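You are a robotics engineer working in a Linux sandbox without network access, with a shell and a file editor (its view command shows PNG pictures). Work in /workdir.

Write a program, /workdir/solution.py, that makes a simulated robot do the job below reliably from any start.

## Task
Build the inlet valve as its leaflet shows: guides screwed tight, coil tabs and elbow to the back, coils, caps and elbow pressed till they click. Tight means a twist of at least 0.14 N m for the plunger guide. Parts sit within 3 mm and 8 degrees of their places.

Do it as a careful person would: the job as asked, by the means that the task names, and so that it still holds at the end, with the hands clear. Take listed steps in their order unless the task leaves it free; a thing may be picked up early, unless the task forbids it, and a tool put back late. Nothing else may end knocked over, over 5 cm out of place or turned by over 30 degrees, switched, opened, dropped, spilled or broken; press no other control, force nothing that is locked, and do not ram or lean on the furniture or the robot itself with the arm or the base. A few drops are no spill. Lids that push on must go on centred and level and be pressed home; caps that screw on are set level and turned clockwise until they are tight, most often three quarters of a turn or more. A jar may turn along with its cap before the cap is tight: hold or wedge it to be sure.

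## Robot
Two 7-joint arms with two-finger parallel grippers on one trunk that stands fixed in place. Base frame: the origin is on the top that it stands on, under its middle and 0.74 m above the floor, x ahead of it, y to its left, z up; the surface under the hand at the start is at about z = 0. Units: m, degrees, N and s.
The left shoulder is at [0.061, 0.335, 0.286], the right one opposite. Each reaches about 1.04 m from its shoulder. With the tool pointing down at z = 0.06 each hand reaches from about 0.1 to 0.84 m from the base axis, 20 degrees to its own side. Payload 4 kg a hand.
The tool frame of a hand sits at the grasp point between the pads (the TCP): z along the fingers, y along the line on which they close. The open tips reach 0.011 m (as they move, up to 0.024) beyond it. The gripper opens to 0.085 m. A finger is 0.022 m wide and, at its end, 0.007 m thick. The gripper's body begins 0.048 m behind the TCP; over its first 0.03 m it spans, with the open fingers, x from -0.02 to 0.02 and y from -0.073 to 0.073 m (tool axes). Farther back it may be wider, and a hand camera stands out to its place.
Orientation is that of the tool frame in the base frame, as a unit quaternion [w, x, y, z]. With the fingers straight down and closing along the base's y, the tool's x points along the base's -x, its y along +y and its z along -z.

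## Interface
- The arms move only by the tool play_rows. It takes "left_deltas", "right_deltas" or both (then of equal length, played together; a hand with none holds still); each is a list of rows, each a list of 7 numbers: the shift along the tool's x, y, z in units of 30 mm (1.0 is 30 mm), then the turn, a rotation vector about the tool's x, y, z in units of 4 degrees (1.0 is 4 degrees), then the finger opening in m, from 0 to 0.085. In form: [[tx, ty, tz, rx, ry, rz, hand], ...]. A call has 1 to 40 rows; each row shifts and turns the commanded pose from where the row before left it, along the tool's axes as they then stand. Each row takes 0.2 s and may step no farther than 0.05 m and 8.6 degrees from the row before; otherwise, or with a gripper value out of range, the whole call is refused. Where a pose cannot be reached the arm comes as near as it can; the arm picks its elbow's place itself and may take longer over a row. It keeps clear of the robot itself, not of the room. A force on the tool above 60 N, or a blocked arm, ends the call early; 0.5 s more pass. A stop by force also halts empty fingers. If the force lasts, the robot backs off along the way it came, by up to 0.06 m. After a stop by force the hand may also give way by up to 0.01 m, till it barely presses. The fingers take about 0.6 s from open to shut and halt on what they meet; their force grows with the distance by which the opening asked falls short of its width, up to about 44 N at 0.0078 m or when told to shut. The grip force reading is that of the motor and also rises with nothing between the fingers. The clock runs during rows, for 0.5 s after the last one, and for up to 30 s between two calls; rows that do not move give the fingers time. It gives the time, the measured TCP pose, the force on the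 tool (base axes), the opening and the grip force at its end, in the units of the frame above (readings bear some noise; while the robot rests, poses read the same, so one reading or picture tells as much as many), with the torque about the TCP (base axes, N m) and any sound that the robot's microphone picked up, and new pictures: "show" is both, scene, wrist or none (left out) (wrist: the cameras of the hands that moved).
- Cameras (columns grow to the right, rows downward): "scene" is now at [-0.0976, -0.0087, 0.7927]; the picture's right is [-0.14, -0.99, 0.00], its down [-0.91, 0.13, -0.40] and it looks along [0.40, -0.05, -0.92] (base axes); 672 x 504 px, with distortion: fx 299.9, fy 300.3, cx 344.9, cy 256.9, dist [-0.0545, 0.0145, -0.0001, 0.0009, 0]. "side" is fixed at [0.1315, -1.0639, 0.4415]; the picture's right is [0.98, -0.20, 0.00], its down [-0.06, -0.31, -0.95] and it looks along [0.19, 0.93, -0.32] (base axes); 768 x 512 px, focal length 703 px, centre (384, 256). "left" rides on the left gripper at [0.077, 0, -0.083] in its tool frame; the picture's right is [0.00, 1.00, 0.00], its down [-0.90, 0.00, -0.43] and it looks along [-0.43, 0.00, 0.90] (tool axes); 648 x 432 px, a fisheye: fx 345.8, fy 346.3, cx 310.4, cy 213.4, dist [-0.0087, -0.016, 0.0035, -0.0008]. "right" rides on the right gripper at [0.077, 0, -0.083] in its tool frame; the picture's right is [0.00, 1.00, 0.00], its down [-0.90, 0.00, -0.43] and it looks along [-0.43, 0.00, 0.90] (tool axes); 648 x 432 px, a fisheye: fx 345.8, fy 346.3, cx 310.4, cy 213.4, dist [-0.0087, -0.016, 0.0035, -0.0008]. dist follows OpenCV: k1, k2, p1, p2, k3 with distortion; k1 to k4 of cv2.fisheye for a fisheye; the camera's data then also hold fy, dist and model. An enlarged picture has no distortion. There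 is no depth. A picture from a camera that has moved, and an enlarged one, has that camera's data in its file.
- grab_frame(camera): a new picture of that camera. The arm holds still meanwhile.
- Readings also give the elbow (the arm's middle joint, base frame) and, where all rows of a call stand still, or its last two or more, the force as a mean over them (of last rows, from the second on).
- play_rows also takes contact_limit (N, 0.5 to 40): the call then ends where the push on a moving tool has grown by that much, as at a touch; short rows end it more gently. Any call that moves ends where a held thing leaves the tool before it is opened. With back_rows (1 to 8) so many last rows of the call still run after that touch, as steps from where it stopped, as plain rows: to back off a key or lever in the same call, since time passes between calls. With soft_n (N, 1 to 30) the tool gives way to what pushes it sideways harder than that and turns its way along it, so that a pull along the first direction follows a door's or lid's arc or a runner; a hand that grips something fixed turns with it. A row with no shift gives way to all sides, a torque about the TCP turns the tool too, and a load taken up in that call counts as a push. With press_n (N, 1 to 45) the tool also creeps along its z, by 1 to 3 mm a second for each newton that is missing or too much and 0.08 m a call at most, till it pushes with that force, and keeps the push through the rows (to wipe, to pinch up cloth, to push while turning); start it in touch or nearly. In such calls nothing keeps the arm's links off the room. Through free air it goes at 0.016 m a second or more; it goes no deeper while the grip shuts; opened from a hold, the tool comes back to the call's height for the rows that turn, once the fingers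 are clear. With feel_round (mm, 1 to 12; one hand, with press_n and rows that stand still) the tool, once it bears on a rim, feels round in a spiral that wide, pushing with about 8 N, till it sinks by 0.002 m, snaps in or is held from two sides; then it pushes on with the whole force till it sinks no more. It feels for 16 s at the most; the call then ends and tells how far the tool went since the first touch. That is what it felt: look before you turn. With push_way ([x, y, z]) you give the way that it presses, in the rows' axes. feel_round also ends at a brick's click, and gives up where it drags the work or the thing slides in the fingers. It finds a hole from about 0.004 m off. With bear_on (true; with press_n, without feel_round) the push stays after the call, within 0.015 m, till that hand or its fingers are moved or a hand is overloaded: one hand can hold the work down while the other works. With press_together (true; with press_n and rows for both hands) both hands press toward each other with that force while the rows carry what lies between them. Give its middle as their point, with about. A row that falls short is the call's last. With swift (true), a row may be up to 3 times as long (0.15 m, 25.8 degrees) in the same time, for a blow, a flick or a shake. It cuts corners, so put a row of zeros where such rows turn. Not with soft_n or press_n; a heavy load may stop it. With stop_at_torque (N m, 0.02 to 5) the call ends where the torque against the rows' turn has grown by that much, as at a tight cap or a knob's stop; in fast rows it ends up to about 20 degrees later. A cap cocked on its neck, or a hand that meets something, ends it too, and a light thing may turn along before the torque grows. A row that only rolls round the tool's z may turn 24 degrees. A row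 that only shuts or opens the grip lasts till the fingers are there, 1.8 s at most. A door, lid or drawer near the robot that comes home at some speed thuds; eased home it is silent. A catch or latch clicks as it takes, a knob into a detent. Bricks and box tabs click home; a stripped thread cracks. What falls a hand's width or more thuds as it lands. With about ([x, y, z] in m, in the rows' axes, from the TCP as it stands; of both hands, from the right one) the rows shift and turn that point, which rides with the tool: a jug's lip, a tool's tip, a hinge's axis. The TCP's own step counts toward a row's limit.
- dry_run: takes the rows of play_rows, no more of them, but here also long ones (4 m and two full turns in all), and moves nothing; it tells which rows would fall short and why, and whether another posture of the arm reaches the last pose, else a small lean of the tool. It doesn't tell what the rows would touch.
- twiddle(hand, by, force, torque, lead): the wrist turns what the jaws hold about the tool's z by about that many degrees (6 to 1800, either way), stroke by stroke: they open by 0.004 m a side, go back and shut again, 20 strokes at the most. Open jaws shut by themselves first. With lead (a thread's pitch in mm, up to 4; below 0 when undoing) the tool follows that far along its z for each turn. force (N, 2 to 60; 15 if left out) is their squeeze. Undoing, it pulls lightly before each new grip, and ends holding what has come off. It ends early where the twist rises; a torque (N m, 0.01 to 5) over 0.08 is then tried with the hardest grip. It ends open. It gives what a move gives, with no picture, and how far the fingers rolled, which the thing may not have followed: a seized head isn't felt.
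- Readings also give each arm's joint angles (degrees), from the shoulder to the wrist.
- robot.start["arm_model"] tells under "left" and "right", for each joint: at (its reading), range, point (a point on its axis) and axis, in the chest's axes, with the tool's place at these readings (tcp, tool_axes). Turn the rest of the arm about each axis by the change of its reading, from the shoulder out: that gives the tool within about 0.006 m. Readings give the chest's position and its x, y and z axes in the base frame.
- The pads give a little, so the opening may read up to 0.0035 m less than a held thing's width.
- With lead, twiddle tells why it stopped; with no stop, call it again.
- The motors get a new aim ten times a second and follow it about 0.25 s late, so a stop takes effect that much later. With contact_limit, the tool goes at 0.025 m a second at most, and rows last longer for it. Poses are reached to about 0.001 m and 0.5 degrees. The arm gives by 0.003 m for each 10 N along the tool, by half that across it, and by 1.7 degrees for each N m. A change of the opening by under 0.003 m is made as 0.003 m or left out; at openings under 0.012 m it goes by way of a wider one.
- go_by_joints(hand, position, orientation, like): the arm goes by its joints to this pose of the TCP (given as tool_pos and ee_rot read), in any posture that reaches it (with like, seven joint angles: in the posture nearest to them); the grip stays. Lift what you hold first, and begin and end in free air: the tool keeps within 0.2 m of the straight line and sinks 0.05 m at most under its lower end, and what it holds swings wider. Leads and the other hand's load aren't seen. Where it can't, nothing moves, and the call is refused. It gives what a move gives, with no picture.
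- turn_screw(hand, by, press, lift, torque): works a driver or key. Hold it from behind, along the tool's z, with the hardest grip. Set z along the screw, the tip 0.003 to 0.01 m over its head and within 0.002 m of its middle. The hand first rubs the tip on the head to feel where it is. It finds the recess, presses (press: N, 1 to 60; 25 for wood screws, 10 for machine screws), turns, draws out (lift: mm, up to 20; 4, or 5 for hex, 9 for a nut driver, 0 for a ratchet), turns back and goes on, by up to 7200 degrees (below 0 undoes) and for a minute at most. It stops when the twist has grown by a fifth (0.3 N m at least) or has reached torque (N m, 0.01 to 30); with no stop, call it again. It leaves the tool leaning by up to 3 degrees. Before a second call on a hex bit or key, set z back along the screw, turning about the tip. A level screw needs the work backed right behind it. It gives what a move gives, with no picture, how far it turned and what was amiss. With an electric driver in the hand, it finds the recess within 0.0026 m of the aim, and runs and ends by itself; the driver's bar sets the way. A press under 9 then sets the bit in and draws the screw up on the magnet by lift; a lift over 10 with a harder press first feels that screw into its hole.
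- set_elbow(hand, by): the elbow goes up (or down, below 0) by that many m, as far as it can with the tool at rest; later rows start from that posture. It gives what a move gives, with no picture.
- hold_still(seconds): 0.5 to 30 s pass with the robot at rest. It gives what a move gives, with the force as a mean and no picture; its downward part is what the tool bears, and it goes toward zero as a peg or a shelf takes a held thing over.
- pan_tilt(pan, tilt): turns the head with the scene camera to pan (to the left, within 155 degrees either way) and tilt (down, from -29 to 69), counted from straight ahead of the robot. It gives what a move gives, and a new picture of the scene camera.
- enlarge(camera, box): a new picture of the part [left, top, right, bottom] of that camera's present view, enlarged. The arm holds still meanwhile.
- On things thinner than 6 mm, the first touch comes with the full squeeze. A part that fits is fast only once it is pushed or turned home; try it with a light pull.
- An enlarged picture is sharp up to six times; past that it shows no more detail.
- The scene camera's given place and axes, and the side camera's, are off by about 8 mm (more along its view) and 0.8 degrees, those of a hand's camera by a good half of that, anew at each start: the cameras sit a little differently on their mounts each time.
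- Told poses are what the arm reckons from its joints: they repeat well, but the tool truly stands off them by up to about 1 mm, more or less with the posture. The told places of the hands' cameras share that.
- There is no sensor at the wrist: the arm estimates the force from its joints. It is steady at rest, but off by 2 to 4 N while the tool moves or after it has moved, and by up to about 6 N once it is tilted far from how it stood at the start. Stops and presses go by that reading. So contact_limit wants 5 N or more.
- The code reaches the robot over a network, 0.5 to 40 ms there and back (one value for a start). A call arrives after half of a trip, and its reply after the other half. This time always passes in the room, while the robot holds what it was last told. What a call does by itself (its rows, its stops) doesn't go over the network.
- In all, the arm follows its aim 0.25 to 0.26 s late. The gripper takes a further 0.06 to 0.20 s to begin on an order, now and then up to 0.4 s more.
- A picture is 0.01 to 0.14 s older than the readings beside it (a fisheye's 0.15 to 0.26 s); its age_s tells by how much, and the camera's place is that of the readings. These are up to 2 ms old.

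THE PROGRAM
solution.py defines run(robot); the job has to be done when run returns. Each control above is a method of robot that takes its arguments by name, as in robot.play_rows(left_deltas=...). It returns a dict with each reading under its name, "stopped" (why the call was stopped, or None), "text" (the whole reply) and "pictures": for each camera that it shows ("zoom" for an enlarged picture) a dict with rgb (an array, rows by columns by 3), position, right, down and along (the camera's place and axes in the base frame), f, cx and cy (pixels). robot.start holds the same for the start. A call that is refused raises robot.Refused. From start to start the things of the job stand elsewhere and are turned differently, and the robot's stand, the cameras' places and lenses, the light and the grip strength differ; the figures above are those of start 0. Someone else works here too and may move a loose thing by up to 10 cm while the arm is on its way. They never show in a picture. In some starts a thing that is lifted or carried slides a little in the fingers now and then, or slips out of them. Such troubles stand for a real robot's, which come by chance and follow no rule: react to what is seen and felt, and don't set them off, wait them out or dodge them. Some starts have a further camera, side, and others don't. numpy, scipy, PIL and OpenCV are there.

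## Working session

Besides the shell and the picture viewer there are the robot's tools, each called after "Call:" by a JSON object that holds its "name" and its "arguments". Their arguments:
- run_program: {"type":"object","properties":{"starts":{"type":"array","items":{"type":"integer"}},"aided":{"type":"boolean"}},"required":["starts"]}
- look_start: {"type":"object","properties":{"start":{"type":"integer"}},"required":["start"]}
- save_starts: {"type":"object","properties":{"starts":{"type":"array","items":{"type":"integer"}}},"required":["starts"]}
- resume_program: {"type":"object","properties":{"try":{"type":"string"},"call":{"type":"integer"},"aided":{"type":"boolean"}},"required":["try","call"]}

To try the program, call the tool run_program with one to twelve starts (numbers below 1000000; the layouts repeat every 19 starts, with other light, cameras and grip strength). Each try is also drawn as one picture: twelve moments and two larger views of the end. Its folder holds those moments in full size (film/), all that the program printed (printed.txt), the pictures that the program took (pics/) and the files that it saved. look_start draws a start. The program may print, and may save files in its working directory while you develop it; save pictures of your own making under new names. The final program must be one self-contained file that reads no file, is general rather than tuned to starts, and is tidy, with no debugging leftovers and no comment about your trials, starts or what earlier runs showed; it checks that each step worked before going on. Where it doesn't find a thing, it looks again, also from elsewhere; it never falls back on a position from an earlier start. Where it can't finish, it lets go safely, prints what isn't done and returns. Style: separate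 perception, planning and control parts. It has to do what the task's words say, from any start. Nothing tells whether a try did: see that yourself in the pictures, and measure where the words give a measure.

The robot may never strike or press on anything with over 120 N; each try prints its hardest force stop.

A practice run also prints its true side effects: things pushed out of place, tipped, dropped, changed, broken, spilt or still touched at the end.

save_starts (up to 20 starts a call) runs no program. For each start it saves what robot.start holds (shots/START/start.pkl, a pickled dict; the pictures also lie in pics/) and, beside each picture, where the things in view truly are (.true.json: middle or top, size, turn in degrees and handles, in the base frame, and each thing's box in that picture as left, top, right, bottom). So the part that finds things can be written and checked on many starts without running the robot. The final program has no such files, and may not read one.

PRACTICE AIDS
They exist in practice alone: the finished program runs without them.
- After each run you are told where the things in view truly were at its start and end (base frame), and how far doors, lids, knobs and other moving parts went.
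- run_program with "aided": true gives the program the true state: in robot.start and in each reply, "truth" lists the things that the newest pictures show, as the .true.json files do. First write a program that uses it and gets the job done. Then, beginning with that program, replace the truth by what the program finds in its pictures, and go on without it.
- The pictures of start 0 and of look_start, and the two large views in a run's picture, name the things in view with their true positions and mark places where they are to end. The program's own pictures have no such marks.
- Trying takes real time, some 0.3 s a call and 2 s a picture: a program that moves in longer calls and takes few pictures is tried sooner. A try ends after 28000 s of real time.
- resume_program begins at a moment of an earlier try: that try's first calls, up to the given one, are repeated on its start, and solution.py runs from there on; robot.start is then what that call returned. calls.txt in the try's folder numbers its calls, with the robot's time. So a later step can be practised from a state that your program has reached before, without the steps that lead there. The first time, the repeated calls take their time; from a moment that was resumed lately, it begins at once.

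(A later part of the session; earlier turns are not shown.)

Call:
{"name": "run_program", "arguments": {"starts": [333,334,335,336,337,338,339,340]}}

```text
start 333: the program ran to its end; ended at 2955 s after 1497 calls; force stops 0; side effects: none; picture: runs/045_start333/film.png
truly, at the start (base frame, m): valve diaphragm middle [0.151, 0.28, 0.009], turned 84.0 degrees; steel plunger middle [0.169, -0.16, 0.015], turned 84.0 degrees; filter screen middle [0.31, 0.321, 0.021], turned -92.0 degrees; valve diaphragm middle [0.364, -0.096, 0.019], turned -104.0 degrees; steel plunger middle [0.364, 0.277, 0.026], turned 24.0 degrees; filter screen middle [0.349, -0.256, 0.021], turned 146.0 degrees; plunger guide middle [0.238, 0.386, 0.025], turned -113.0 degrees; red coil middle [0.266, -0.205, 0.027], turned -42.0 degrees; red dust cap middle [0.146, 0.328, 0.016], turned 84.0 degrees; plunger guide middle [0.143, 0.001, 0.014], turned -158.0 degrees; blue coil middle [0.431, 0.291, 0.027], turned 179.0 degrees; blue dust cap middle [0.415, -0.024, 0.028], turned -111.0 degrees; outlet elbow middle [0.311, 0.26, 0.02], turned -140.0 degrees; valve body middle [0.271, 0.07, 0.034], turned -90.0 degrees; valve job board middle [0.341, 0.07, 0.017], turned -90.0 degrees; valve leaflet middle [0.617, -0.19, 0.133], turned -90.0 degrees
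truly, at the end (base frame, m): valve diaphragm middle [0.287, 0.103, 0.059], turned -94.0 degrees; steel plunger middle [0.286, 0.034, 0.073], turned 110.0 degrees; filter screen middle [0.239, 0.104, 0.055], turned -90.0 degrees; valve diaphragm middle [0.286, 0.035, 0.059], turned -96.0 degrees; steel plunger middle [0.286, 0.102, 0.073], turned 23.0 degrees; filter screen middle [0.238, 0.036, 0.056], turned 159.0 degrees; plunger guide middle [0.286, 0.103, 0.078], turned 121.0 degrees; red coil middle [0.295, 0.103, 0.086], turned -90.0 degrees; red dust cap middle [0.238, 0.104, 0.052], turned -44.0 degrees; plunger guide middle [0.286, 0.035, 0.078], turned -121.0 degrees; blue coil middle [0.294, 0.035, 0.086], turned -91.0 degrees; blue dust cap middle [0.238, 0.036, 0.052], turned -111.0 degrees; outlet elbow middle [0.33, 0.068, 0.052], turned -92.0 degrees
Setback: the red cap (red inlet) does not go in.
Setback: the red cap (red inlet) does not go in.
Setback: the red cap (red inlet) does not go in.
Setback: the red cap (red inlet) does not go in.
Setback: the red cap (red inlet) does not go in.
Setback: the red cap (red inlet) does not go in.
The valve is built.

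start 334: the program ran to its end; ended at 2994 s after 1547 calls; force stops 0; side effects: none; picture: runs/045_start334/film.png
truly, at the start (base frame, m): valve diaphragm middle [0.144, 0.312, 0.008], turned 26.0 degrees; steel plunger middle [0.265, 0.231, 0.026], turned -42.0 degrees; filter screen middle [0.401, 0.195, 0.021], turned 5.0 degrees; valve diaphragm middle [0.365, -0.115, 0.019], turned -77.0 degrees; steel plunger middle [0.349, 0.353, 0.026], turned -100.0 degrees; filter screen middle [0.3, -0.085, 0.021], turned -173.0 degrees; plunger guide middle [0.125, 0.07, 0.014], turned 158.0 degrees; red coil middle [0.275, -0.17, 0.027], turned 93.0 degrees; red dust cap middle [0.153, 0.383, 0.016], turned 91.0 degrees; plunger guide middle [0.141, -0.021, 0.014], turned -67.0 degrees; blue coil middle [0.438, 0.111, 0.027], turned -50.0 degrees; blue dust cap middle [0.351, -0.232, 0.028], turned 167.0 degrees; outlet elbow middle [0.412, 0.046, 0.02], turned -161.0 degrees; valve body middle [0.271, 0.07, 0.034], turned -90.0 degrees; valve job board middle [0.341, 0.07, 0.017], turned -90.0 degrees; valve leaflet middle [0.621, -0.179, 0.133], turned -90.0 degrees
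truly, at the end (base frame, m): valve diaphragm middle [0.287, 0.036, 0.059], turned 25.0 degrees; steel plunger middle [0.287, 0.103, 0.073], turned -43.0 degrees; filter screen middle [0.24, 0.103, 0.055], turned 10.0 degrees; valve diaphragm middle [0.287, 0.103, 0.059], turned -77.0 degrees; steel plunger middle [0.287, 0.036, 0.073], turned -101.0 degrees; filter screen middle [0.239, 0.036, 0.055], turned -173.0 degrees; plunger guide middle [0.287, 0.036, 0.078], turned -114.0 degrees; red coil middle [0.296, 0.104, 0.086], turned -88.0 degrees; red dust cap middle [0.239, 0.104, 0.052], turned 25.0 degrees; plunger guide middle [0.287, 0.104, 0.078], turned 1.0 degrees; blue coil middle [0.296, 0.036, 0.086], turned -89.0 degrees; blue dust cap middle [0.239, 0.036, 0.052], turned 167.0 degrees; outlet elbow middle [0.331, 0.069, 0.052], turned -91.0 degrees
Setback: the guide is not where it was.
Setback: the red cap (red inlet) does not go in.
Setback: the red cap (red inlet) does not go in.
Setback: the red cap (red inlet) does not go in.
Setback: the red cap (red inlet) does not go in.
Setback: the red cap (red inlet) does not go in.
Setback: the red cap (red inlet) does not go in.
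Setback: the red cap (red inlet) does not go in.
The valve is built.

start 335: the program ran to its end; ended at 1724 s after 909 calls; force stops 0; side effects: none; picture: runs/045_start335/film.png
truly, at the start (base frame, m): valve diaphragm middle [0.162, 0.03, 0.008], turned 114.0 degrees; steel plunger middle [0.185, -0.119, 0.026], turned 150.0 degrees; filter screen middle [0.369, 0.045, 0.021], turned 10.0 degrees; valve diaphragm middle [0.363, -0.157, 0.019], turned -68.0 degrees; steel plunger middle [0.356, 0.006, 0.026], turned -131.0 degrees; filter screen middle [0.389, -0.083, 0.021], turned 107.0 degrees; plunger guide middle [0.229, 0.205, 0.025], turned 135.0 degrees; red coil middle [0.288, -0.089, 0.027], turned -85.0 degrees; red dust cap middle [0.14, 0.267, 0.017], turned -27.0 degrees; plunger guide middle [0.108, -0.236, 0.014], turned -69.0 degrees; blue coil middle [0.381, 0.26, 0.027], turned -8.0 degrees; blue dust cap middle [0.366, -0.217, 0.028], turned -113.0 degrees; outlet elbow middle [0.407, 0.163, 0.02], turned -61.0 degrees; valve leaflet middle [0.617, -0.274, 0.133], turned -89.0 degrees; valve job board middle [0.341, 0.02, 0.017], turned -90.0 degrees; valve body middle [0.271, 0.02, 0.034], turned -90.0 degrees
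truly, at the end (base frame, m): valve diaphragm middle [0.288, 0.053, 0.059], turned 112.0 degrees; steel plunger middle [0.288, 0.053, 0.073], turned 150.0 degrees; filter screen middle [0.24, 0.054, 0.055], turned 10.0 degrees; valve diaphragm middle [0.287, -0.015, 0.059], turned -68.0 degrees; steel plunger middle [0.288, -0.015, 0.073], turned -130.0 degrees; filter screen middle [0.239, -0.014, 0.056], turned 106.0 degrees; plunger guide middle [0.287, -0.015, 0.078], turned -110.0 degrees; red coil middle [0.296, 0.054, 0.086], turned -89.0 degrees; red dust cap middle [0.24, 0.054, 0.052], turned -27.0 degrees; plunger guide middle [0.288, 0.053, 0.078], turned -146.0 degrees; blue coil middle [0.295, -0.015, 0.086], turned -91.0 degrees; blue dust cap middle [0.239, -0.014, 0.052], turned -114.0 degrees; outlet elbow middle [0.331, 0.019, 0.053], turned -89.0 degrees
The valve is built.

start 336: the program ran to its end; ended at 1758 s after 919 calls; force stops 0; side effects: none; picture: runs/045_start336/film.png
truly, at the start (base frame, m): valve diaphragm middle [0.217, 0.212, 0.019], turned -103.0 degrees; steel plunger middle [0.152, 0.087, 0.015], turned 105.0 degrees; filter screen middle [0.366, 0.267, 0.021], turned -23.0 degrees; valve diaphragm middle [0.305, -0.228, 0.019], turned -96.0 degrees; steel plunger middle [0.383, 0.199, 0.026], turned -151.0 degrees; filter screen middle [0.306, -0.32, 0.021], turned -51.0 degrees; plunger guide middle [0.172, 0.334, 0.018], turned -55.0 degrees; red coil middle [0.235, -0.194, 0.027], turned -108.0 degrees; red dust cap middle [0.134, -0.045, 0.017], turned 148.0 degrees; plunger guide middle [0.171, -0.24, 0.018], turned 147.0 degrees; blue coil middle [0.358, 0.35, 0.027], turned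 10.0 degrees; blue dust cap middle [0.353, -0.242, 0.028], turned 18.0 degrees; outlet elbow middle [0.427, 0.194, 0.02], turned -97.0 degrees; valve leaflet middle [0.611, -0.25, 0.133], turned -90.0 degrees; valve job board middle [0.341, 0.02, 0.017], turned -90.0 degrees; valve body middle [0.271, 0.02, 0.034], turned -90.0 degrees
truly, at the end (base frame, m): valve diaphragm middle [0.288, -0.014, 0.059], turned -103.0 degrees; steel plunger middle [0.287, -0.014, 0.073], turned 105.0 degrees; filter screen middle [0.239, 0.054, 0.055], turned -22.0 degrees; valve diaphragm middle [0.288, 0.054, 0.059], turned -86.0 degrees; steel plunger middle [0.288, 0.054, 0.073], turned -137.0 degrees; filter screen middle [0.239, -0.015, 0.055], turned -71.0 degrees; plunger guide middle [0.288, 0.053, 0.078], turned -125.0 degrees; red coil middle [0.296, 0.053, 0.086], turned -89.0 degrees; red dust cap middle [0.24, 0.053, 0.052], turned 147.0 degrees; plunger guide middle [0.287, -0.015, 0.078], turned 141.0 degrees; blue coil middle [0.296, -0.015, 0.086], turned -91.0 degrees; blue dust cap middle [0.239, -0.015, 0.052], turned 17.0 degrees; outlet elbow middle [0.331, 0.019, 0.052], turned -92.0 degrees
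Setback: the screen is not where it was.
The valve is built.

start 337: the program ran to its end; ended at 1773 s after 948 calls; force stops 0; side effects: none; picture: runs/045_start337/film.png
truly, at the start (base frame, m): valve diaphragm middle [0.205, 0.102, 0.019], turned -77.0 degrees; steel plunger middle [0.154, 0.092, 0.015], turned -60.0 degrees; filter screen middle [0.4, 0.16, 0.021], turned -16.0 degrees; valve diaphragm middle [0.332, -0.359, 0.019], turned 77.0 degrees; steel plunger middle [0.319, 0.055, 0.026], turned 94.0 degrees; filter screen middle [0.31, -0.279, 0.021], turned -165.0 degrees; plunger guide middle [0.149, 0.172, 0.014], turned -16.0 degrees; red coil middle [0.152, -0.169, 0.016], turned -66.0 degrees; red dust cap middle [0.263, 0.257, 0.028], turned 152.0 degrees; plunger guide middle [0.161, -0.037, 0.014], turned 106.0 degrees; blue coil middle [0.427, -0.079, 0.027], turned 168.0 degrees; blue dust cap middle [0.413, -0.17, 0.028], turned 107.0 degrees; outlet elbow middle [0.424, 0.011, 0.02], turned -37.0 degrees; valve leaflet middle [0.611, -0.35, 0.133], turned -90.0 degrees; valve job board middle [0.341, -0.08, 0.017], turned -90.0 degrees; valve body middle [0.271, -0.08, 0.034], turned -90.0 degrees
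truly, at the end (base frame, m): valve diaphragm middle [0.287, -0.046, 0.059], turned -75.0 degrees; steel plunger middle [0.287, -0.046, 0.073], turned -60.0 degrees; filter screen middle [0.239, -0.046, 0.055], turned -17.0 degrees; valve diaphragm middle [0.287, -0.114, 0.059], turned 76.0 degrees; steel plunger middle [0.287, -0.115, 0.073], turned 92.0 degrees; filter screen middle [0.239, -0.114, 0.055], turned -165.0 degrees; plunger guide middle [0.287, -0.046, 0.078], turned 134.0 degrees; red coil middle [0.295, -0.046, 0.086], turned -90.0 degrees; red dust cap middle [0.239, -0.046, 0.052], turned -149.0 degrees; plunger guide middle [0.286, -0.114, 0.078], turned -139.0 degrees; blue coil middle [0.295, -0.115, 0.086], turned -91.0 degrees; blue dust cap middle [0.238, -0.114, 0.052], turned 107.0 degrees; outlet elbow middle [0.33, -0.081, 0.052], turned -92.0 degrees
Setback: the guide did not come up.
The valve is built.

start 338: the program ran to its end; ended at 1982 s after 1097 calls; force stops 0; side effects: none; picture: runs/045_start338/film.png
truly, at the start (base frame, m): valve diaphragm middle [0.202, 0.117, 0.019], turned 168.0 degrees; steel plunger middle [0.261, -0.342, 0.026], turned -158.0 degrees; filter screen middle [0.465, 0.048, 0.021], turned 48.0 degrees; valve diaphragm middle [0.287, -0.384, 0.019], turned -44.0 degrees; steel plunger middle [0.416, -0.119, 0.026], turned 121.0 degrees; filter screen middle [0.331, -0.198, 0.021], turned 2.0 degrees; plunger guide middle [0.128, 0.153, 0.014], turned 159.0 degrees; red coil middle [0.142, -0.309, 0.013], turned 107.0 degrees; red dust cap middle [0.212, 0.24, 0.028], turned -92.0 degrees; plunger guide middle [0.175, -0.417, 0.018], turned -20.0 degrees; blue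 coil middle [0.408, -0.05, 0.027], turned -59.0 degrees; blue dust cap middle [0.424, -0.158, 0.028], turned 176.0 degrees; outlet elbow middle [0.386, 0.135, 0.02], turned -38.0 degrees; valve leaflet middle [0.611, -0.35, 0.133], turned -90.0 degrees; valve job board middle [0.341, -0.08, 0.017], turned -90.0 degrees; valve body middle [0.271, -0.08, 0.034], turned -90.0 degrees
truly, at the end (base frame, m): valve diaphragm middle [0.288, -0.046, 0.059], turned 168.0 degrees; steel plunger middle [0.288, -0.046, 0.073], turned -159.0 degrees; filter screen middle [0.239, -0.114, 0.055], turned 46.0 degrees; valve diaphragm middle [0.287, -0.115, 0.059], turned -46.0 degrees; steel plunger middle [0.287, -0.115, 0.073], turned 121.0 degrees; filter screen middle [0.24, -0.046, 0.055], turned 2.0 degrees; plunger guide middle [0.288, -0.046, 0.078], turned -65.0 degrees; red coil middle [0.296, -0.046, 0.086], turned -90.0 degrees; red dust cap middle [0.24, -0.046, 0.052], turned -78.0 degrees; plunger guide middle [0.287, -0.114, 0.078], turned 114.0 degrees; blue coil middle [0.295, -0.114, 0.086], turned -90.0 degrees; blue dust cap middle [0.239, -0.114, 0.052], turned 175.0 degrees; outlet elbow middle [0.331, -0.081, 0.052], turned -90.0 degrees
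Setback: the right arm was stopped on its way: stopped (right hand): the held thing left the tool; the commanded pose is now the measured one.
The valve is built.

start 339: the program ran to its end; ended at 1788 s after 951 calls; force stops 0; side effects: none; picture: runs/045_start339/film.png
truly, at the start (base frame, m): valve diaphragm middle [0.203, -0.113, 0.019], turned 93.0 degrees; steel plunger middle [0.131, 0.099, 0.015], turned 21.0 degrees; filter screen middle [0.383, 0.039, 0.021], turned 162.0 degrees; valve diaphragm middle [0.339, -0.304, 0.019], turned 0.0 degrees; steel plunger middle [0.334, 0.232, 0.026], turned -70.0 degrees; filter screen middle [0.31, -0.168, 0.021], turned -73.0 degrees; plunger guide middle [0.116, 0.188, 0.014], turned 63.0 degrees; red coil middle [0.237, -0.303, 0.027], turned -61.0 degrees; red dust cap middle [0.279, 0.145, 0.028], turned -21.0 degrees; plunger guide middle [0.142, -0.112, 0.014], turned -138.0 degrees; blue coil middle [0.314, 0.319, 0.027], turned 166.0 degrees; blue dust cap middle [0.433, -0.05, 0.028], turned -42.0 degrees; outlet elbow middle [0.376, 0.293, 0.02], turned -47.0 degrees; valve leaflet middle [0.616, -0.226, 0.133], turned -89.0 degrees; valve job board middle [0.341, 0.02, 0.017], turned -90.0 degrees; valve body middle [0.271, 0.02, 0.034], turned -90.0 degrees
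truly, at the end (base frame, m): valve diaphragm middle [0.287, 0.054, 0.059], turned 94.0 degrees; steel plunger middle [0.286, -0.015, 0.073], turned 21.0 degrees; filter screen middle [0.239, 0.053, 0.055], turned 160.0 degrees; valve diaphragm middle [0.287, -0.015, 0.059], turned -2.0 degrees; steel plunger middle [0.287, 0.053, 0.073], turned -70.0 degrees; filter screen middle [0.239, -0.014, 0.055], turned -74.0 degrees; plunger guide middle [0.287, -0.014, 0.078], turned 132.0 degrees; red coil middle [0.295, 0.054, 0.086], turned -91.0 degrees; red dust cap middle [0.239, 0.054, 0.052], turned -22.0 degrees; plunger guide middle [0.287, 0.054, 0.078], turned 140.0 degrees; blue coil middle [0.295, -0.014, 0.086], turned -91.0 degrees; blue dust cap middle [0.239, -0.014, 0.052], turned -43.0 degrees; outlet elbow middle [0.33, 0.019, 0.052], turned -90.0 degrees
Setback: the red coil is not where it was.
The valve is built.

start 340: the program ran to its end; ended at 1671 s after 886 calls; force stops 0; side effects: none; picture: runs/045_start340/film.png
truly, at the start (base frame, m): valve diaphragm middle [0.136, 0.191, 0.008], turned -83.0 degrees; steel plunger middle [0.128, -0.096, 0.015], turned 137.0 degrees; filter screen middle [0.455, 0.04, 0.021], turned -62.0 degrees; valve diaphragm middle [0.296, -0.416, 0.019], turned -91.0 degrees; steel plunger middle [0.318, 0.132, 0.026], turned 73.0 degrees; filter screen middle [0.339, -0.409, 0.021], turned -147.0 degrees; plunger guide middle [0.243, 0.248, 0.027], turned 82.0 degrees; red coil middle [0.148, -0.213, 0.016], turned 101.0 degrees; red dust cap middle [0.237, 0.059, 0.028], turned 171.0 degrees; plunger guide middle [0.285, -0.262, 0.025], turned -38.0 degrees; blue coil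 middle [0.415, -0.069, 0.027], turned 124.0 degrees; blue dust cap middle [0.394, -0.276, 0.028], turned 60.0 degrees; outlet elbow middle [0.323, 0.24, 0.02], turned -176.0 degrees; valve leaflet middle [0.611, -0.35, 0.133], turned -90.0 degrees; valve job board middle [0.341, -0.08, 0.017], turned -90.0 degrees; valve body middle [0.271, -0.08, 0.034], turned -90.0 degrees
truly, at the end (base frame, m): valve diaphragm middle [0.288, -0.045, 0.059], turned -86.0 degrees; steel plunger middle [0.288, -0.045, 0.073], turned 137.0 degrees; filter screen middle [0.24, -0.045, 0.055], turned -63.0 degrees; valve diaphragm middle [0.287, -0.114, 0.059], turned -89.0 degrees; steel plunger middle [0.288, -0.114, 0.073], turned 74.0 degrees; filter screen middle [0.239, -0.113, 0.056], turned -177.0 degrees; plunger guide middle [0.287, -0.045, 0.078], turned -118.0 degrees; red coil middle [0.296, -0.045, 0.086], turned -90.0 degrees; red dust cap middle [0.239, -0.045, 0.052], turned 170.0 degrees; plunger guide middle [0.287, -0.113, 0.078], turned -122.0 degrees; blue coil middle [0.296, -0.113, 0.086], turned -90.0 degrees; blue dust cap middle [0.239, -0.113, 0.052], turned 60.0 degrees; outlet elbow middle [0.331, -0.079, 0.052], turned -89.0 degrees
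The valve is built.
```

```bash
cd /workdir && grep -n "SETBACK" runs/045_start333/log.txt runs/045_start334/log.txt | cut -c1-200; grep -n "red cap" runs/045_start333/log.txt | head -20 | cut -c1-240; cat lg.sh
```

```text
runs/045_start333/log.txt:387:1542.4  116 !!! SETBACK go_by_joints was refused: it found no way there; nothing moved call 807
runs/045_start333/log.txt:427:1689.9  121 !!! SETBACK the red cap (red inlet) does not go in call 873
runs/045_start333/log.txt:471:1854.7  131 !!! SETBACK the red cap (red inlet) does not go in call 950
runs/045_start333/log.txt:515:2018.6  142 !!! SETBACK the red cap (red inlet) does not go in call 1026
runs/045_start333/log.txt:559:2190.5  151 !!! SETBACK the red cap (red inlet) does not go in call 1103
runs/045_start333/log.txt:603:2351.7  162 !!! SETBACK the red cap (red inlet) does not go in call 1176
runs/045_start333/log.txt:647:2541.6  172 !!! SETBACK the red cap (red inlet) does not go in call 1261
runs/045_start334/log.txt:139: 504.8   57 !!! SETBACK the guide is not where it was call 309
runs/045_start334/log.txt:421:1615.8  123 !!! SETBACK the red cap (red inlet) does not go in call 859
runs/045_start334/log.txt:465:1791.0  133 !!! SETBACK the red cap (red inlet) does not go in call 940
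runs/045_start334/log.txt:509:1951.5  142 !!! SETBACK the red cap (red inlet) does not go in call 1016
runs/045_start334/log.txt:553:2106.9  151 !!! SETBACK the red cap (red inlet) does not go in call 1089
runs/045_start334/log.txt:597:2275.5  162 !!! SETBACK the red cap (red inlet) does not go in call 1167
runs/045_start334/log.txt:641:2431.4  171 !!! SETBACK the red cap (red inlet) does not go in call 1240
runs/045_start334/log.txt:685:2585.4  180 !!! SETBACK the red cap (red inlet) does not go in call 1311
5: 120.7   28 study v[19, 20] red cap@[145.7 328.9  16.6] tilt 89 hd -178 sup 0.47 sh 0.62; guide@[238.8 387.7  24.9] tilt 106 hd 120 sup 0.52 sh 0.26; diaphragm@[151.4 280.6   8.9] tilt 107 hd 0 sup 0.39 sh 0.38
42: 284.7   40 study v[35, 36] red cap@[145.8 329.9  16.4] tilt 89 hd -167 sup 0.60 sh 0.53; diaphragm@[151.1 281.2   8.8] tilt 108 hd 0 sup 0.58 sh 0.48; diaphragm@[197.  325.1  20.1] tilt 112 hd -180 sup 0.31 sh 0.08
379:1487.1  113 === DO red cap (red inlet) attempt 0 call 778 MB 438
380:1502.7  114 study v[135, 136] red cap@[146.7 329.5  16.4] tilt 91 hd 177 sup 0.72 sh 0.58
393:1588.0  117 study v[139, 140] red cap@[221.7 313.   27.5] tilt 0 hd 80 sup 0.43 sh 0.64; diaphragm@[196.8 371.   20.4] tilt 117 hd 180 sup 0.35 sh 0.11
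427:1689.9  121 !!! SETBACK the red cap (red inlet) does not go in call 873
432:1714.6  121 === DO red cap (red inlet) attempt 1 call 886 MB 438
437:1761.0  128 study v[152, 153] red cap@[423.3  73.7  27.5] tilt 0 hd -0 sup 0.39 sh 0.60
471:1854.7  131 !!! SETBACK the red cap (red inlet) does not go in call 950
476:1877.8  131 === DO red cap (red inlet) attempt 2 call 963 MB 438
481:1913.3  138 study v[165, 166] red cap@[420.2  93.2  27.5] tilt 0 hd 0 sup 0.54 sh 0.63
515:2018.6  142 !!! SETBACK the red cap (red inlet) does not go in call 1026
520:2045.2  142 === DO red cap (red inlet) attempt 3 call 1039 MB 438
525:2093.4  147 study v[178, 179] red cap@[300.4 -86.9  27.5] tilt 0 hd -0 sup 0.42 sh 0.61
559:2190.5  151 !!! SETBACK the red cap (red inlet) does not go in call 1103
564:2213.8  151 === DO red cap (red inlet) attempt 4 call 1116 MB 438
569:2251.7  158 study v[191, 192] red cap@[421.5  73.5  27.5] tilt 0 hd 0 sup 0.45 sh 0.62
603:2351.7  162 !!! SETBACK the red cap (red inlet) does not go in call 1176
608:2387.3  162 === DO red cap (red inlet) attempt 5 call 1193 MB 438
613:2435.8  169 study v[204, 205] red cap@[421.5  92.8  27.5] tilt 0 hd -0 sup 0.41 sh 0.59
#!/bin/sh
# lg.sh run from to [width] : compact log (valve tracking lines only when they fail)
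f=$(ls -d runs/$1)/log.txt
sed -n "$2,$3p" $f | grep -v HOPERR | grep -v "  valve v\[[0-9]*\] \[" | sed -e "s/^ *[0-9.]* *[0-9]* *//; s/play_rows //; s/{'contact_limit': 7}/low/; s/  */ /g; s/\[ /[/g; s/ \]/]/g; s/stopped in row [0-9]* ([a-z]* hand): //; s/'//g; s/the force on the tool changed.*//; s/ tilt 0 hd -*0//g; s/\([0-9]\)\. /\1 /g" | cut -c1-${4:-150}
```

```bash
cd /workdir && sed -n 379,440p runs/045_start333/log.txt | cut -c1-250; echo ......; sed -n 647,700p runs/045_start333/log.txt | cut -c1-250
```

```text
1487.1  113 === DO red cap (red inlet) attempt 0 call 778 MB 438
1502.7  114 study v[135, 136] red cap@[146.7 329.5  16.4] tilt 91 hd 177 sup 0.72 sh 0.58
1502.7  115 plan right final False lean 26/65 open 48.5/48.5 cost 4.5 goal [222.3 312.1  11. ] grip [-14.3  -0.   22.7] 
1511.2  115   grip 48.5 -> 48.5 g 0.0 F [ 0.9  0.2 -1.1] Tz 0.07 dT -0.01
1525.4  115   hoverfit v[137] [ 1.6 -1.2 -0. ] 0.48 was 0.72
1530.0  115   #800 r play_rows {'contact_limit': 7} [153.8 327.5  29.6] F [-1.1  0.3 -1. ] Tz 0.18 w 48.5 g 0.0   
1530.0  115   lower [-0.2  0.2  1.3  0.1 -0.  -0. ]
1531.2  115   grip 23.5 -> 32.3 g 35.6 F [-0.7 -0.5 -1.2] Tz -0.01 dT 0.19
1542.4  116 !!! SETBACK go_by_joints was refused: it found no way there; nothing moved call 807
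1561.4  116   #813 r play_rows {'contact_limit': 8} [220.1 299.1  57.8] F [-0.6 -0.5 -0.4] Tz 0.1 w 32.3 g 43.0   
1561.4  116   load v[138] [ 1.1 -0.9  1. ] 0 0.66 
1566.7  116   #818 r play_rows {'contact_limit': 7} [220.6 298.5  35.1] F [-0.1 -1.5  4.8] Tz 0.1 w 32.3 g 43.3   
1566.7  116   lower [ 3.3 -0.2 -0.6 -0.2 -0.   0. ]
1568.3  116   grip 48.5 -> 49.2 g 0.1 F [-0.3  0.7 -0.7] Tz 0.01 dT 0.09
1588.0  117 study v[139, 140] red cap@[221.7 313.   27.5] tilt 0 hd 80 sup 0.43 sh 0.64; diaphragm@[196.8 371.   20.4] tilt 117 hd 180 sup 0.35 sh 0.11
1588.0  117 plan right final True lean 0/0 open 48.5/48.5 cost 0.6 goal [238.5 104.6  35.4] grip [ 0.   0.  30.8] 
1594.4  117   grip 48.5 -> 49.2 g 0.2 F [ 1.3  0.3 -0.3] Tz 0.03 dT -0.01
1602.9  117   hoverfit v[141] [-0.9 -0.4  0. ] 0.55 was 0.43
1608.5  117   #842 r play_rows {'contact_limit': 7} [220.7 312.3  41. ] F [-0.3  0.4  0.7] Tz 0.15 w 49.2 g 0.0   
1608.5  117   lower [ 0.   0.3  0.8 -0.  -0.1 -0.1]
1609.8  117   grip 23.5 -> 32.3 g 35.2 F [0.  1.3 0.4] Tz -0.02 dT 0.17
1619.7  117   #849 r play_rows {'contact_limit': 8} [238.9 105.3 103. ] F [-0.8 -0.2  0.6] Tz 0.13 w 32.0 g 35.6   
1619.7  118   load v[142] [ 0.2 -0.3  0.1] 0 0.69 
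1619.7  118   valve v[142] [-0.2  0.   0.3 -0.2] 0.62
1624.3  118   #854 r play_rows {'contact_limit': 7} [238.2 105.   96.1] F [-0.4  0.3  1. ] Tz 0.0 w 32.0 g 35.4 STOP stopped in row 4 (right hand): the force on the tool changed by as muc  
1624.3  118   lower [ -0.5  -0.5 -31.3   0.1  -0.1  -0.3]
1641.4  118   #855 r play_rows {'press_n': 9, 'feel_round': 3} [237.7 102.   95.9] F [2.4 1.9 5.8] Tz 0.01 w 32.0 g 34.6   
1641.4  118   valve v[143] [ 0.5 -0.2 -0.2 -0.1] 0.61
1641.4  119   load v[143] [ 0.4 -0.2  0.3] 0 0.67 
1641.4  119   engaged False [ 2.  30.1] [0.7 0. ]
1644.0  119   #858 r play_rows {'contact_limit': 8} [237.8 104.  102.8] F [-0.7  0.  -0.6] Tz 0.08 w 32.0 g 35.4   
1644.0  119   load v[144] [-0.1  0.  -0.1] 0 0.67 
1644.0  119   valve v[144] [ 0.1 -0.2 -0.2 -0. ] 0.59
1648.6  119   #863 r play_rows {'contact_limit': 7} [238.5 104.   95.8] F [ 0.1 -1.   0.5] Tz -0.01 w 32.0 g 35.1 STOP stopped in row 4 (right hand): the force on the tool changed by as muc  
1648.6  119   lower [ -0.1  -0.1 -31.2  -0.1   0.1  -0.2]
1665.8  119   #864 r play_rows {'press_n': 9, 'feel_round': 3} [242.2 104.3  95.9] F [-1.   2.9  7.2] Tz 0.03 w 32.0 g 34.8   
1665.8  120   valve v[145] [ 0.  -0.3 -0.1  0.1] 0.62
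1665.8  120   load v[145] [0.1 0.1 0. ] 0 0.62 
1665.8  120   engaged False [ 4.1 30.3] [0.6 0. ]
1668.4  120   #867 r play_rows {'contact_limit': 8} [238.  103.4 103.8] F [ 0.1 -0.4 -2.2] Tz -0.05 w 32.0 g 35.2   
1668.4  120   load v[146] [-0.1 -0.1 -0.1] 0 0.71 
1668.4  120   valve v[146] [-0.3  0.6 -0.1  0. ] 0.6
1671.2  120   #870 r play_rows {'contact_limit': 7} [238.7 104.   95.9] F [ 0.   0.2 -0.8] Tz -0.03 w 32.0 g 34.9 STOP stopped in row 4 (right hand): the force on the tool changed by as muc  
1671.2  120   lower [  0.4  -0.2 -31.5   0.1   0.2   0.2]
1688.4  120   #871 r play_rows {'press_n': 9, 'feel_round': 3} [238.1 100.8  95.9] F [3.5 1.4 8.9] Tz 0.0 w 32.0 g 35.3   
1688.4  121   valve v[147] [-0.8 -0.4  0.3 -0.8] 0.6
1688.4  121   load v[147] [-0.   0.3 -0. ] 0 0.64 
1688.4  121   engaged False [ 3.5 30.3] [0.6 0. ]
1689.9  121 !!! SETBACK the red cap (red inlet) does not go in call 873
1704.4  121   #883 r play_rows {'contact_limit': 8} [421.5  71.4 100.8] F [1.  0.9 0.1] Tz 0.14 w 32.0 g 34.7   
1711.8  121   #884 r play_rows {'contact_limit': 7} [421.7  71.9  41.9] F [-0.1  0.4  0.1] Tz 0.12 w 32.0 g 34.7 STOP stopped in row 34 (right hand): the force on the tool changed by as mu  
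1711.8  121   lower [ 0.4 -0.3 -6.  -0.1 -0.  -0. ]
1712.9  121   grip 48.5 -> 49.2 g 0.1 F [-0.1  0.7 -0.1] Tz 0.12 dT 0.00
1714.6  121 === DO red cap (red inlet) attempt 1 call 886 MB 438
1723.8  122   valve v[148] [-1.7 -0.3 -0.1  1.2] 0.5
1723.8  122   valve v[149] [ 0.4  0.6 -0.3  0.9] 0.56
1723.8  123   seated v[148, 149] None 
1744.2  126 stock wanting {}
1761.0  128 study v[152, 153] red cap@[423.3  73.7  27.5] tilt 0 hd -0 sup 0.39 sh 0.60
1761.0  128 plan right final True lean 0/0 open 48.5/48.5 cost 0.3 goal [237.  104.1  35.2] grip [ 0.   0.  30.8] 
1763.2  128   grip 48.5 -> 49.2 g 0.1 F [-1.1  0.8 -0.6] Tz -0.09 dT 0.01
1766.4  128   hoverfit v[154] [-0.8 -1.2  0. ] 0.7 was 0.39
......
2541.6  172 !!! SETBACK the red cap (red inlet) does not go in call 1261
2554.7  172   #1271 r play_rows {'contact_limit': 8} [300.3 -88.1 100.7] F [-0.6 -0.6  0.6] Tz 0.09 w 31.7 g 34.0   
2562.0  172   #1272 r play_rows {'contact_limit': 7} [300.2 -88.   41.6] F [ 0.  -0.4  0.7] Tz -0.04 w 31.7 g 34.2 STOP stopped in row 34 (right hand): the force on the tool changed by as mu  
2562.0  172   lower [ 0.1 -0.1 -5.6 -0.   0.   0. ]
2563.2  172   grip 48.5 -> 48.5 g 0.1 F [ 0.2 -0.4 -0.2] Tz -0.03 dT -0.01
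2564.9  172 === DO red cap (red inlet) attempt 6 call 1274 MB 438
2575.9  173   valve v[213] [ 0.2  0.4 -0.3  0.4] 0.6
2575.9  174   valve v[214] [1.5 0.8 0.4 0.2] 0.55
2575.9  174   seated v[213, 214] None 
2588.5  177 stock wanting {}
2596.8  178 study v[217, 218] red cap@[299.  -85.2  27.5] tilt 180 hd 180 sup 0.59 sh 0.62
2596.8  182 plan left final False lean 30/60 open 48.5/48.5 cost 9.5 goal [ 268.3 -133.8   27.1] grip [ 7.7 -4.5  0.6] 
2607.3  182   grip 48.5 -> 48.8 g 0.1 F [-2.7 -1.2  0.6] Tz -0.22 dT 0.00
2614.6  182   hoverfit v[219] [ 1.1 -0.9  0. ] 0.63 was 0.59
2619.9  182   #1303 l play_rows {'contact_limit': 7} [292.7 -90.6  43.7] F [-3.7 -1.3  1.5] Tz 0.08 w 48.8 g 0.1   
2619.9  182   lower [-0.4 -0.2 -0.1 -0.   0.2  0.1]
2621.1  182   grip 23.5 -> 31.7 g 34.7 F [-3.9 -1.4  1.7] Tz 0.09 dT -0.01
2635.6  182   #1311 l play_rows {'contact_limit': 8} [ 268.4 -134.6   61. ] F [-4.1  0.   1.8] Tz 0.22 w 31.7 g 34.5   
2635.6  182   load v[220] [-1.2 -0.4 -1. ] 0 0.68 
2641.8  183   #1317 l play_rows {'contact_limit': 7} [ 267.9 -136.5   36.1] F [-2.6 -1.9  1.5] Tz 0.03 w 31.7 g 34.0   
2641.8  183   lower [ 0.7 -0.8  0.6  0.3  0.1  0.2]
2643.1  183   grip 48.5 -> 48.5 g 0.0 F [-3.1 -1.9  1.6] Tz 0.08 dT -0.05
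2665.0  184 study v[221, 222] red cap@[ 252.4 -146.1   27.3] tilt 90 hd -120 sup 0.73 sh 0.69
2665.0  185 plan left final False lean 33/60 open 48.5/48.5 cost 6.7 goal [ 279.7 -228.1   11. ] grip [-16.8   4.2  23.7] 
2668.0  185   grip 48.5 -> 48.5 g 0.0 F [-3.3 -2.3  0.8] Tz -0.11 dT 0.00
2681.4  185   hoverfit v[223] [ 0.4 -1.4 -0. ] 0.7 was 0.73
2686.3  185   #1341 l play_rows {'contact_limit': 7} [ 252.6 -155.3   43.7] F [-2.7 -0.1 -1.1] Tz -0.13 w 48.5 g 0.0   
2686.3  185   lower [ 0.   0.4  0.5 -0.1  0.3  0.1]
2688.1  185   grip 23.5 -> 32.3 g 43.2 F [-3.2  0.  -1.1] Tz -0.13 dT 0.00
2709.7  185   #1352 l play_rows {'contact_limit': 8} [ 280.8 -211.5   58.7] F [-2.3 -1.1  0.7] Tz 0.1 w 32.3 g 43.4   
2709.7  185   load v[224] [-1.4 -0.6 -1. ] 0 0.86 
2716.0  185   #1358 l play_rows {'contact_limit': 7} [ 280.3 -212.4   35.3] F [-3.2 -0.7  4.6] Tz 0.24 w 32.3 g 42.6   
2716.0  185   lower [ 0.4 -0.1 -0.8 -0.1 -0.2  0.1]
2717.1  185   grip 48.5 -> 48.5 g 0.0 F [-4.1  1.1  1.1] Tz 0.45 dT -0.21
2739.1  186 study v[225, 226] red cap@[ 278.1 -228.1   27.5] tilt 0 hd -80 sup 0.71 sh 0.69
2739.1  186 plan left final True lean 0/0 open 48.5/48.5 cost 0.9 goal [238.9 105.2  35.4] grip [ 0.   0.  30.8] 
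2745.0  186   grip 48.5 -> 48.5 g 0.2 F [-3.1 -1.6  1.9] Tz 0.02 dT 0.00
2753.4  187   hoverfit v[227] [ 0.6 -1.3  0. ] 0.87 was 0.71
2758.8  187   #1383 l play_rows {'contact_limit': 7} [ 278.8 -229.9   41.7] F [-3.8 -0.4 -1. ] Tz 0.09 w 48.5 g 0.1   
2758.8  187   lower [-0.3  0.4  0.1 -0.2 -0.2  0.2]
2760.6  187   grip 23.5 -> 32.0 g 43.2 F [-3.9 -0.3 -0.8] Tz 0.09 dT 0.00
2775.7  187   #1392 l play_rows {'contact_limit': 8} [238.6 104.8 103.9] F [-1.1 -0.8  1.6] Tz 0.03 w 32.0 g 42.3   
2775.7  187   load v[228] [-0.3 -0.7 -0.2] 0 0.58 
2775.7  187   valve v[228] [ 0.2 -0.7  0.5  0.3] 0.64
2784.4  187   #1398 l play_rows {'contact_limit': 7} [238.5 103.6  66.1] F [-2.5 -1.6  0.1] Tz -0.09 w 31.7 g 42.4   
2784.4  187   lower [-0.1  0.1 -0.8  0.   0.2 -0.2]
2784.4  188   valve v[229] [ 0.3 -0.  -0.5 -0. ] 0.63
2784.4  188   load v[229] [-1.   0.  -0.8] 1 0.48 
2784.4  188   engaged True [1.1 1.1] [0.7 0. ]
2786.7  188   grip 48.5 -> 48.8 g 0.1 F [-1.9 -0.2  1.3] Tz -0.13 dT 0.04
2789.4  188   grip 0.0 -> 0.0 g 35.2 F [-2.  -1.5  0.2] Tz -0.2 dT -0.01
2793.8  189   valve v[230] [-0.1  0.1  0.7 -0. ] 0.64
2798.9  189   #1409 l play_rows {'contact_limit': 7} [239.4 104.7  92.9] F [-3.  -1.2  4.6] Tz -0.02 w 0.0 g 34.2   
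2798.9  189   lower [-0.1 -0.4 -1.2  0.1  0.4  0.2]
```

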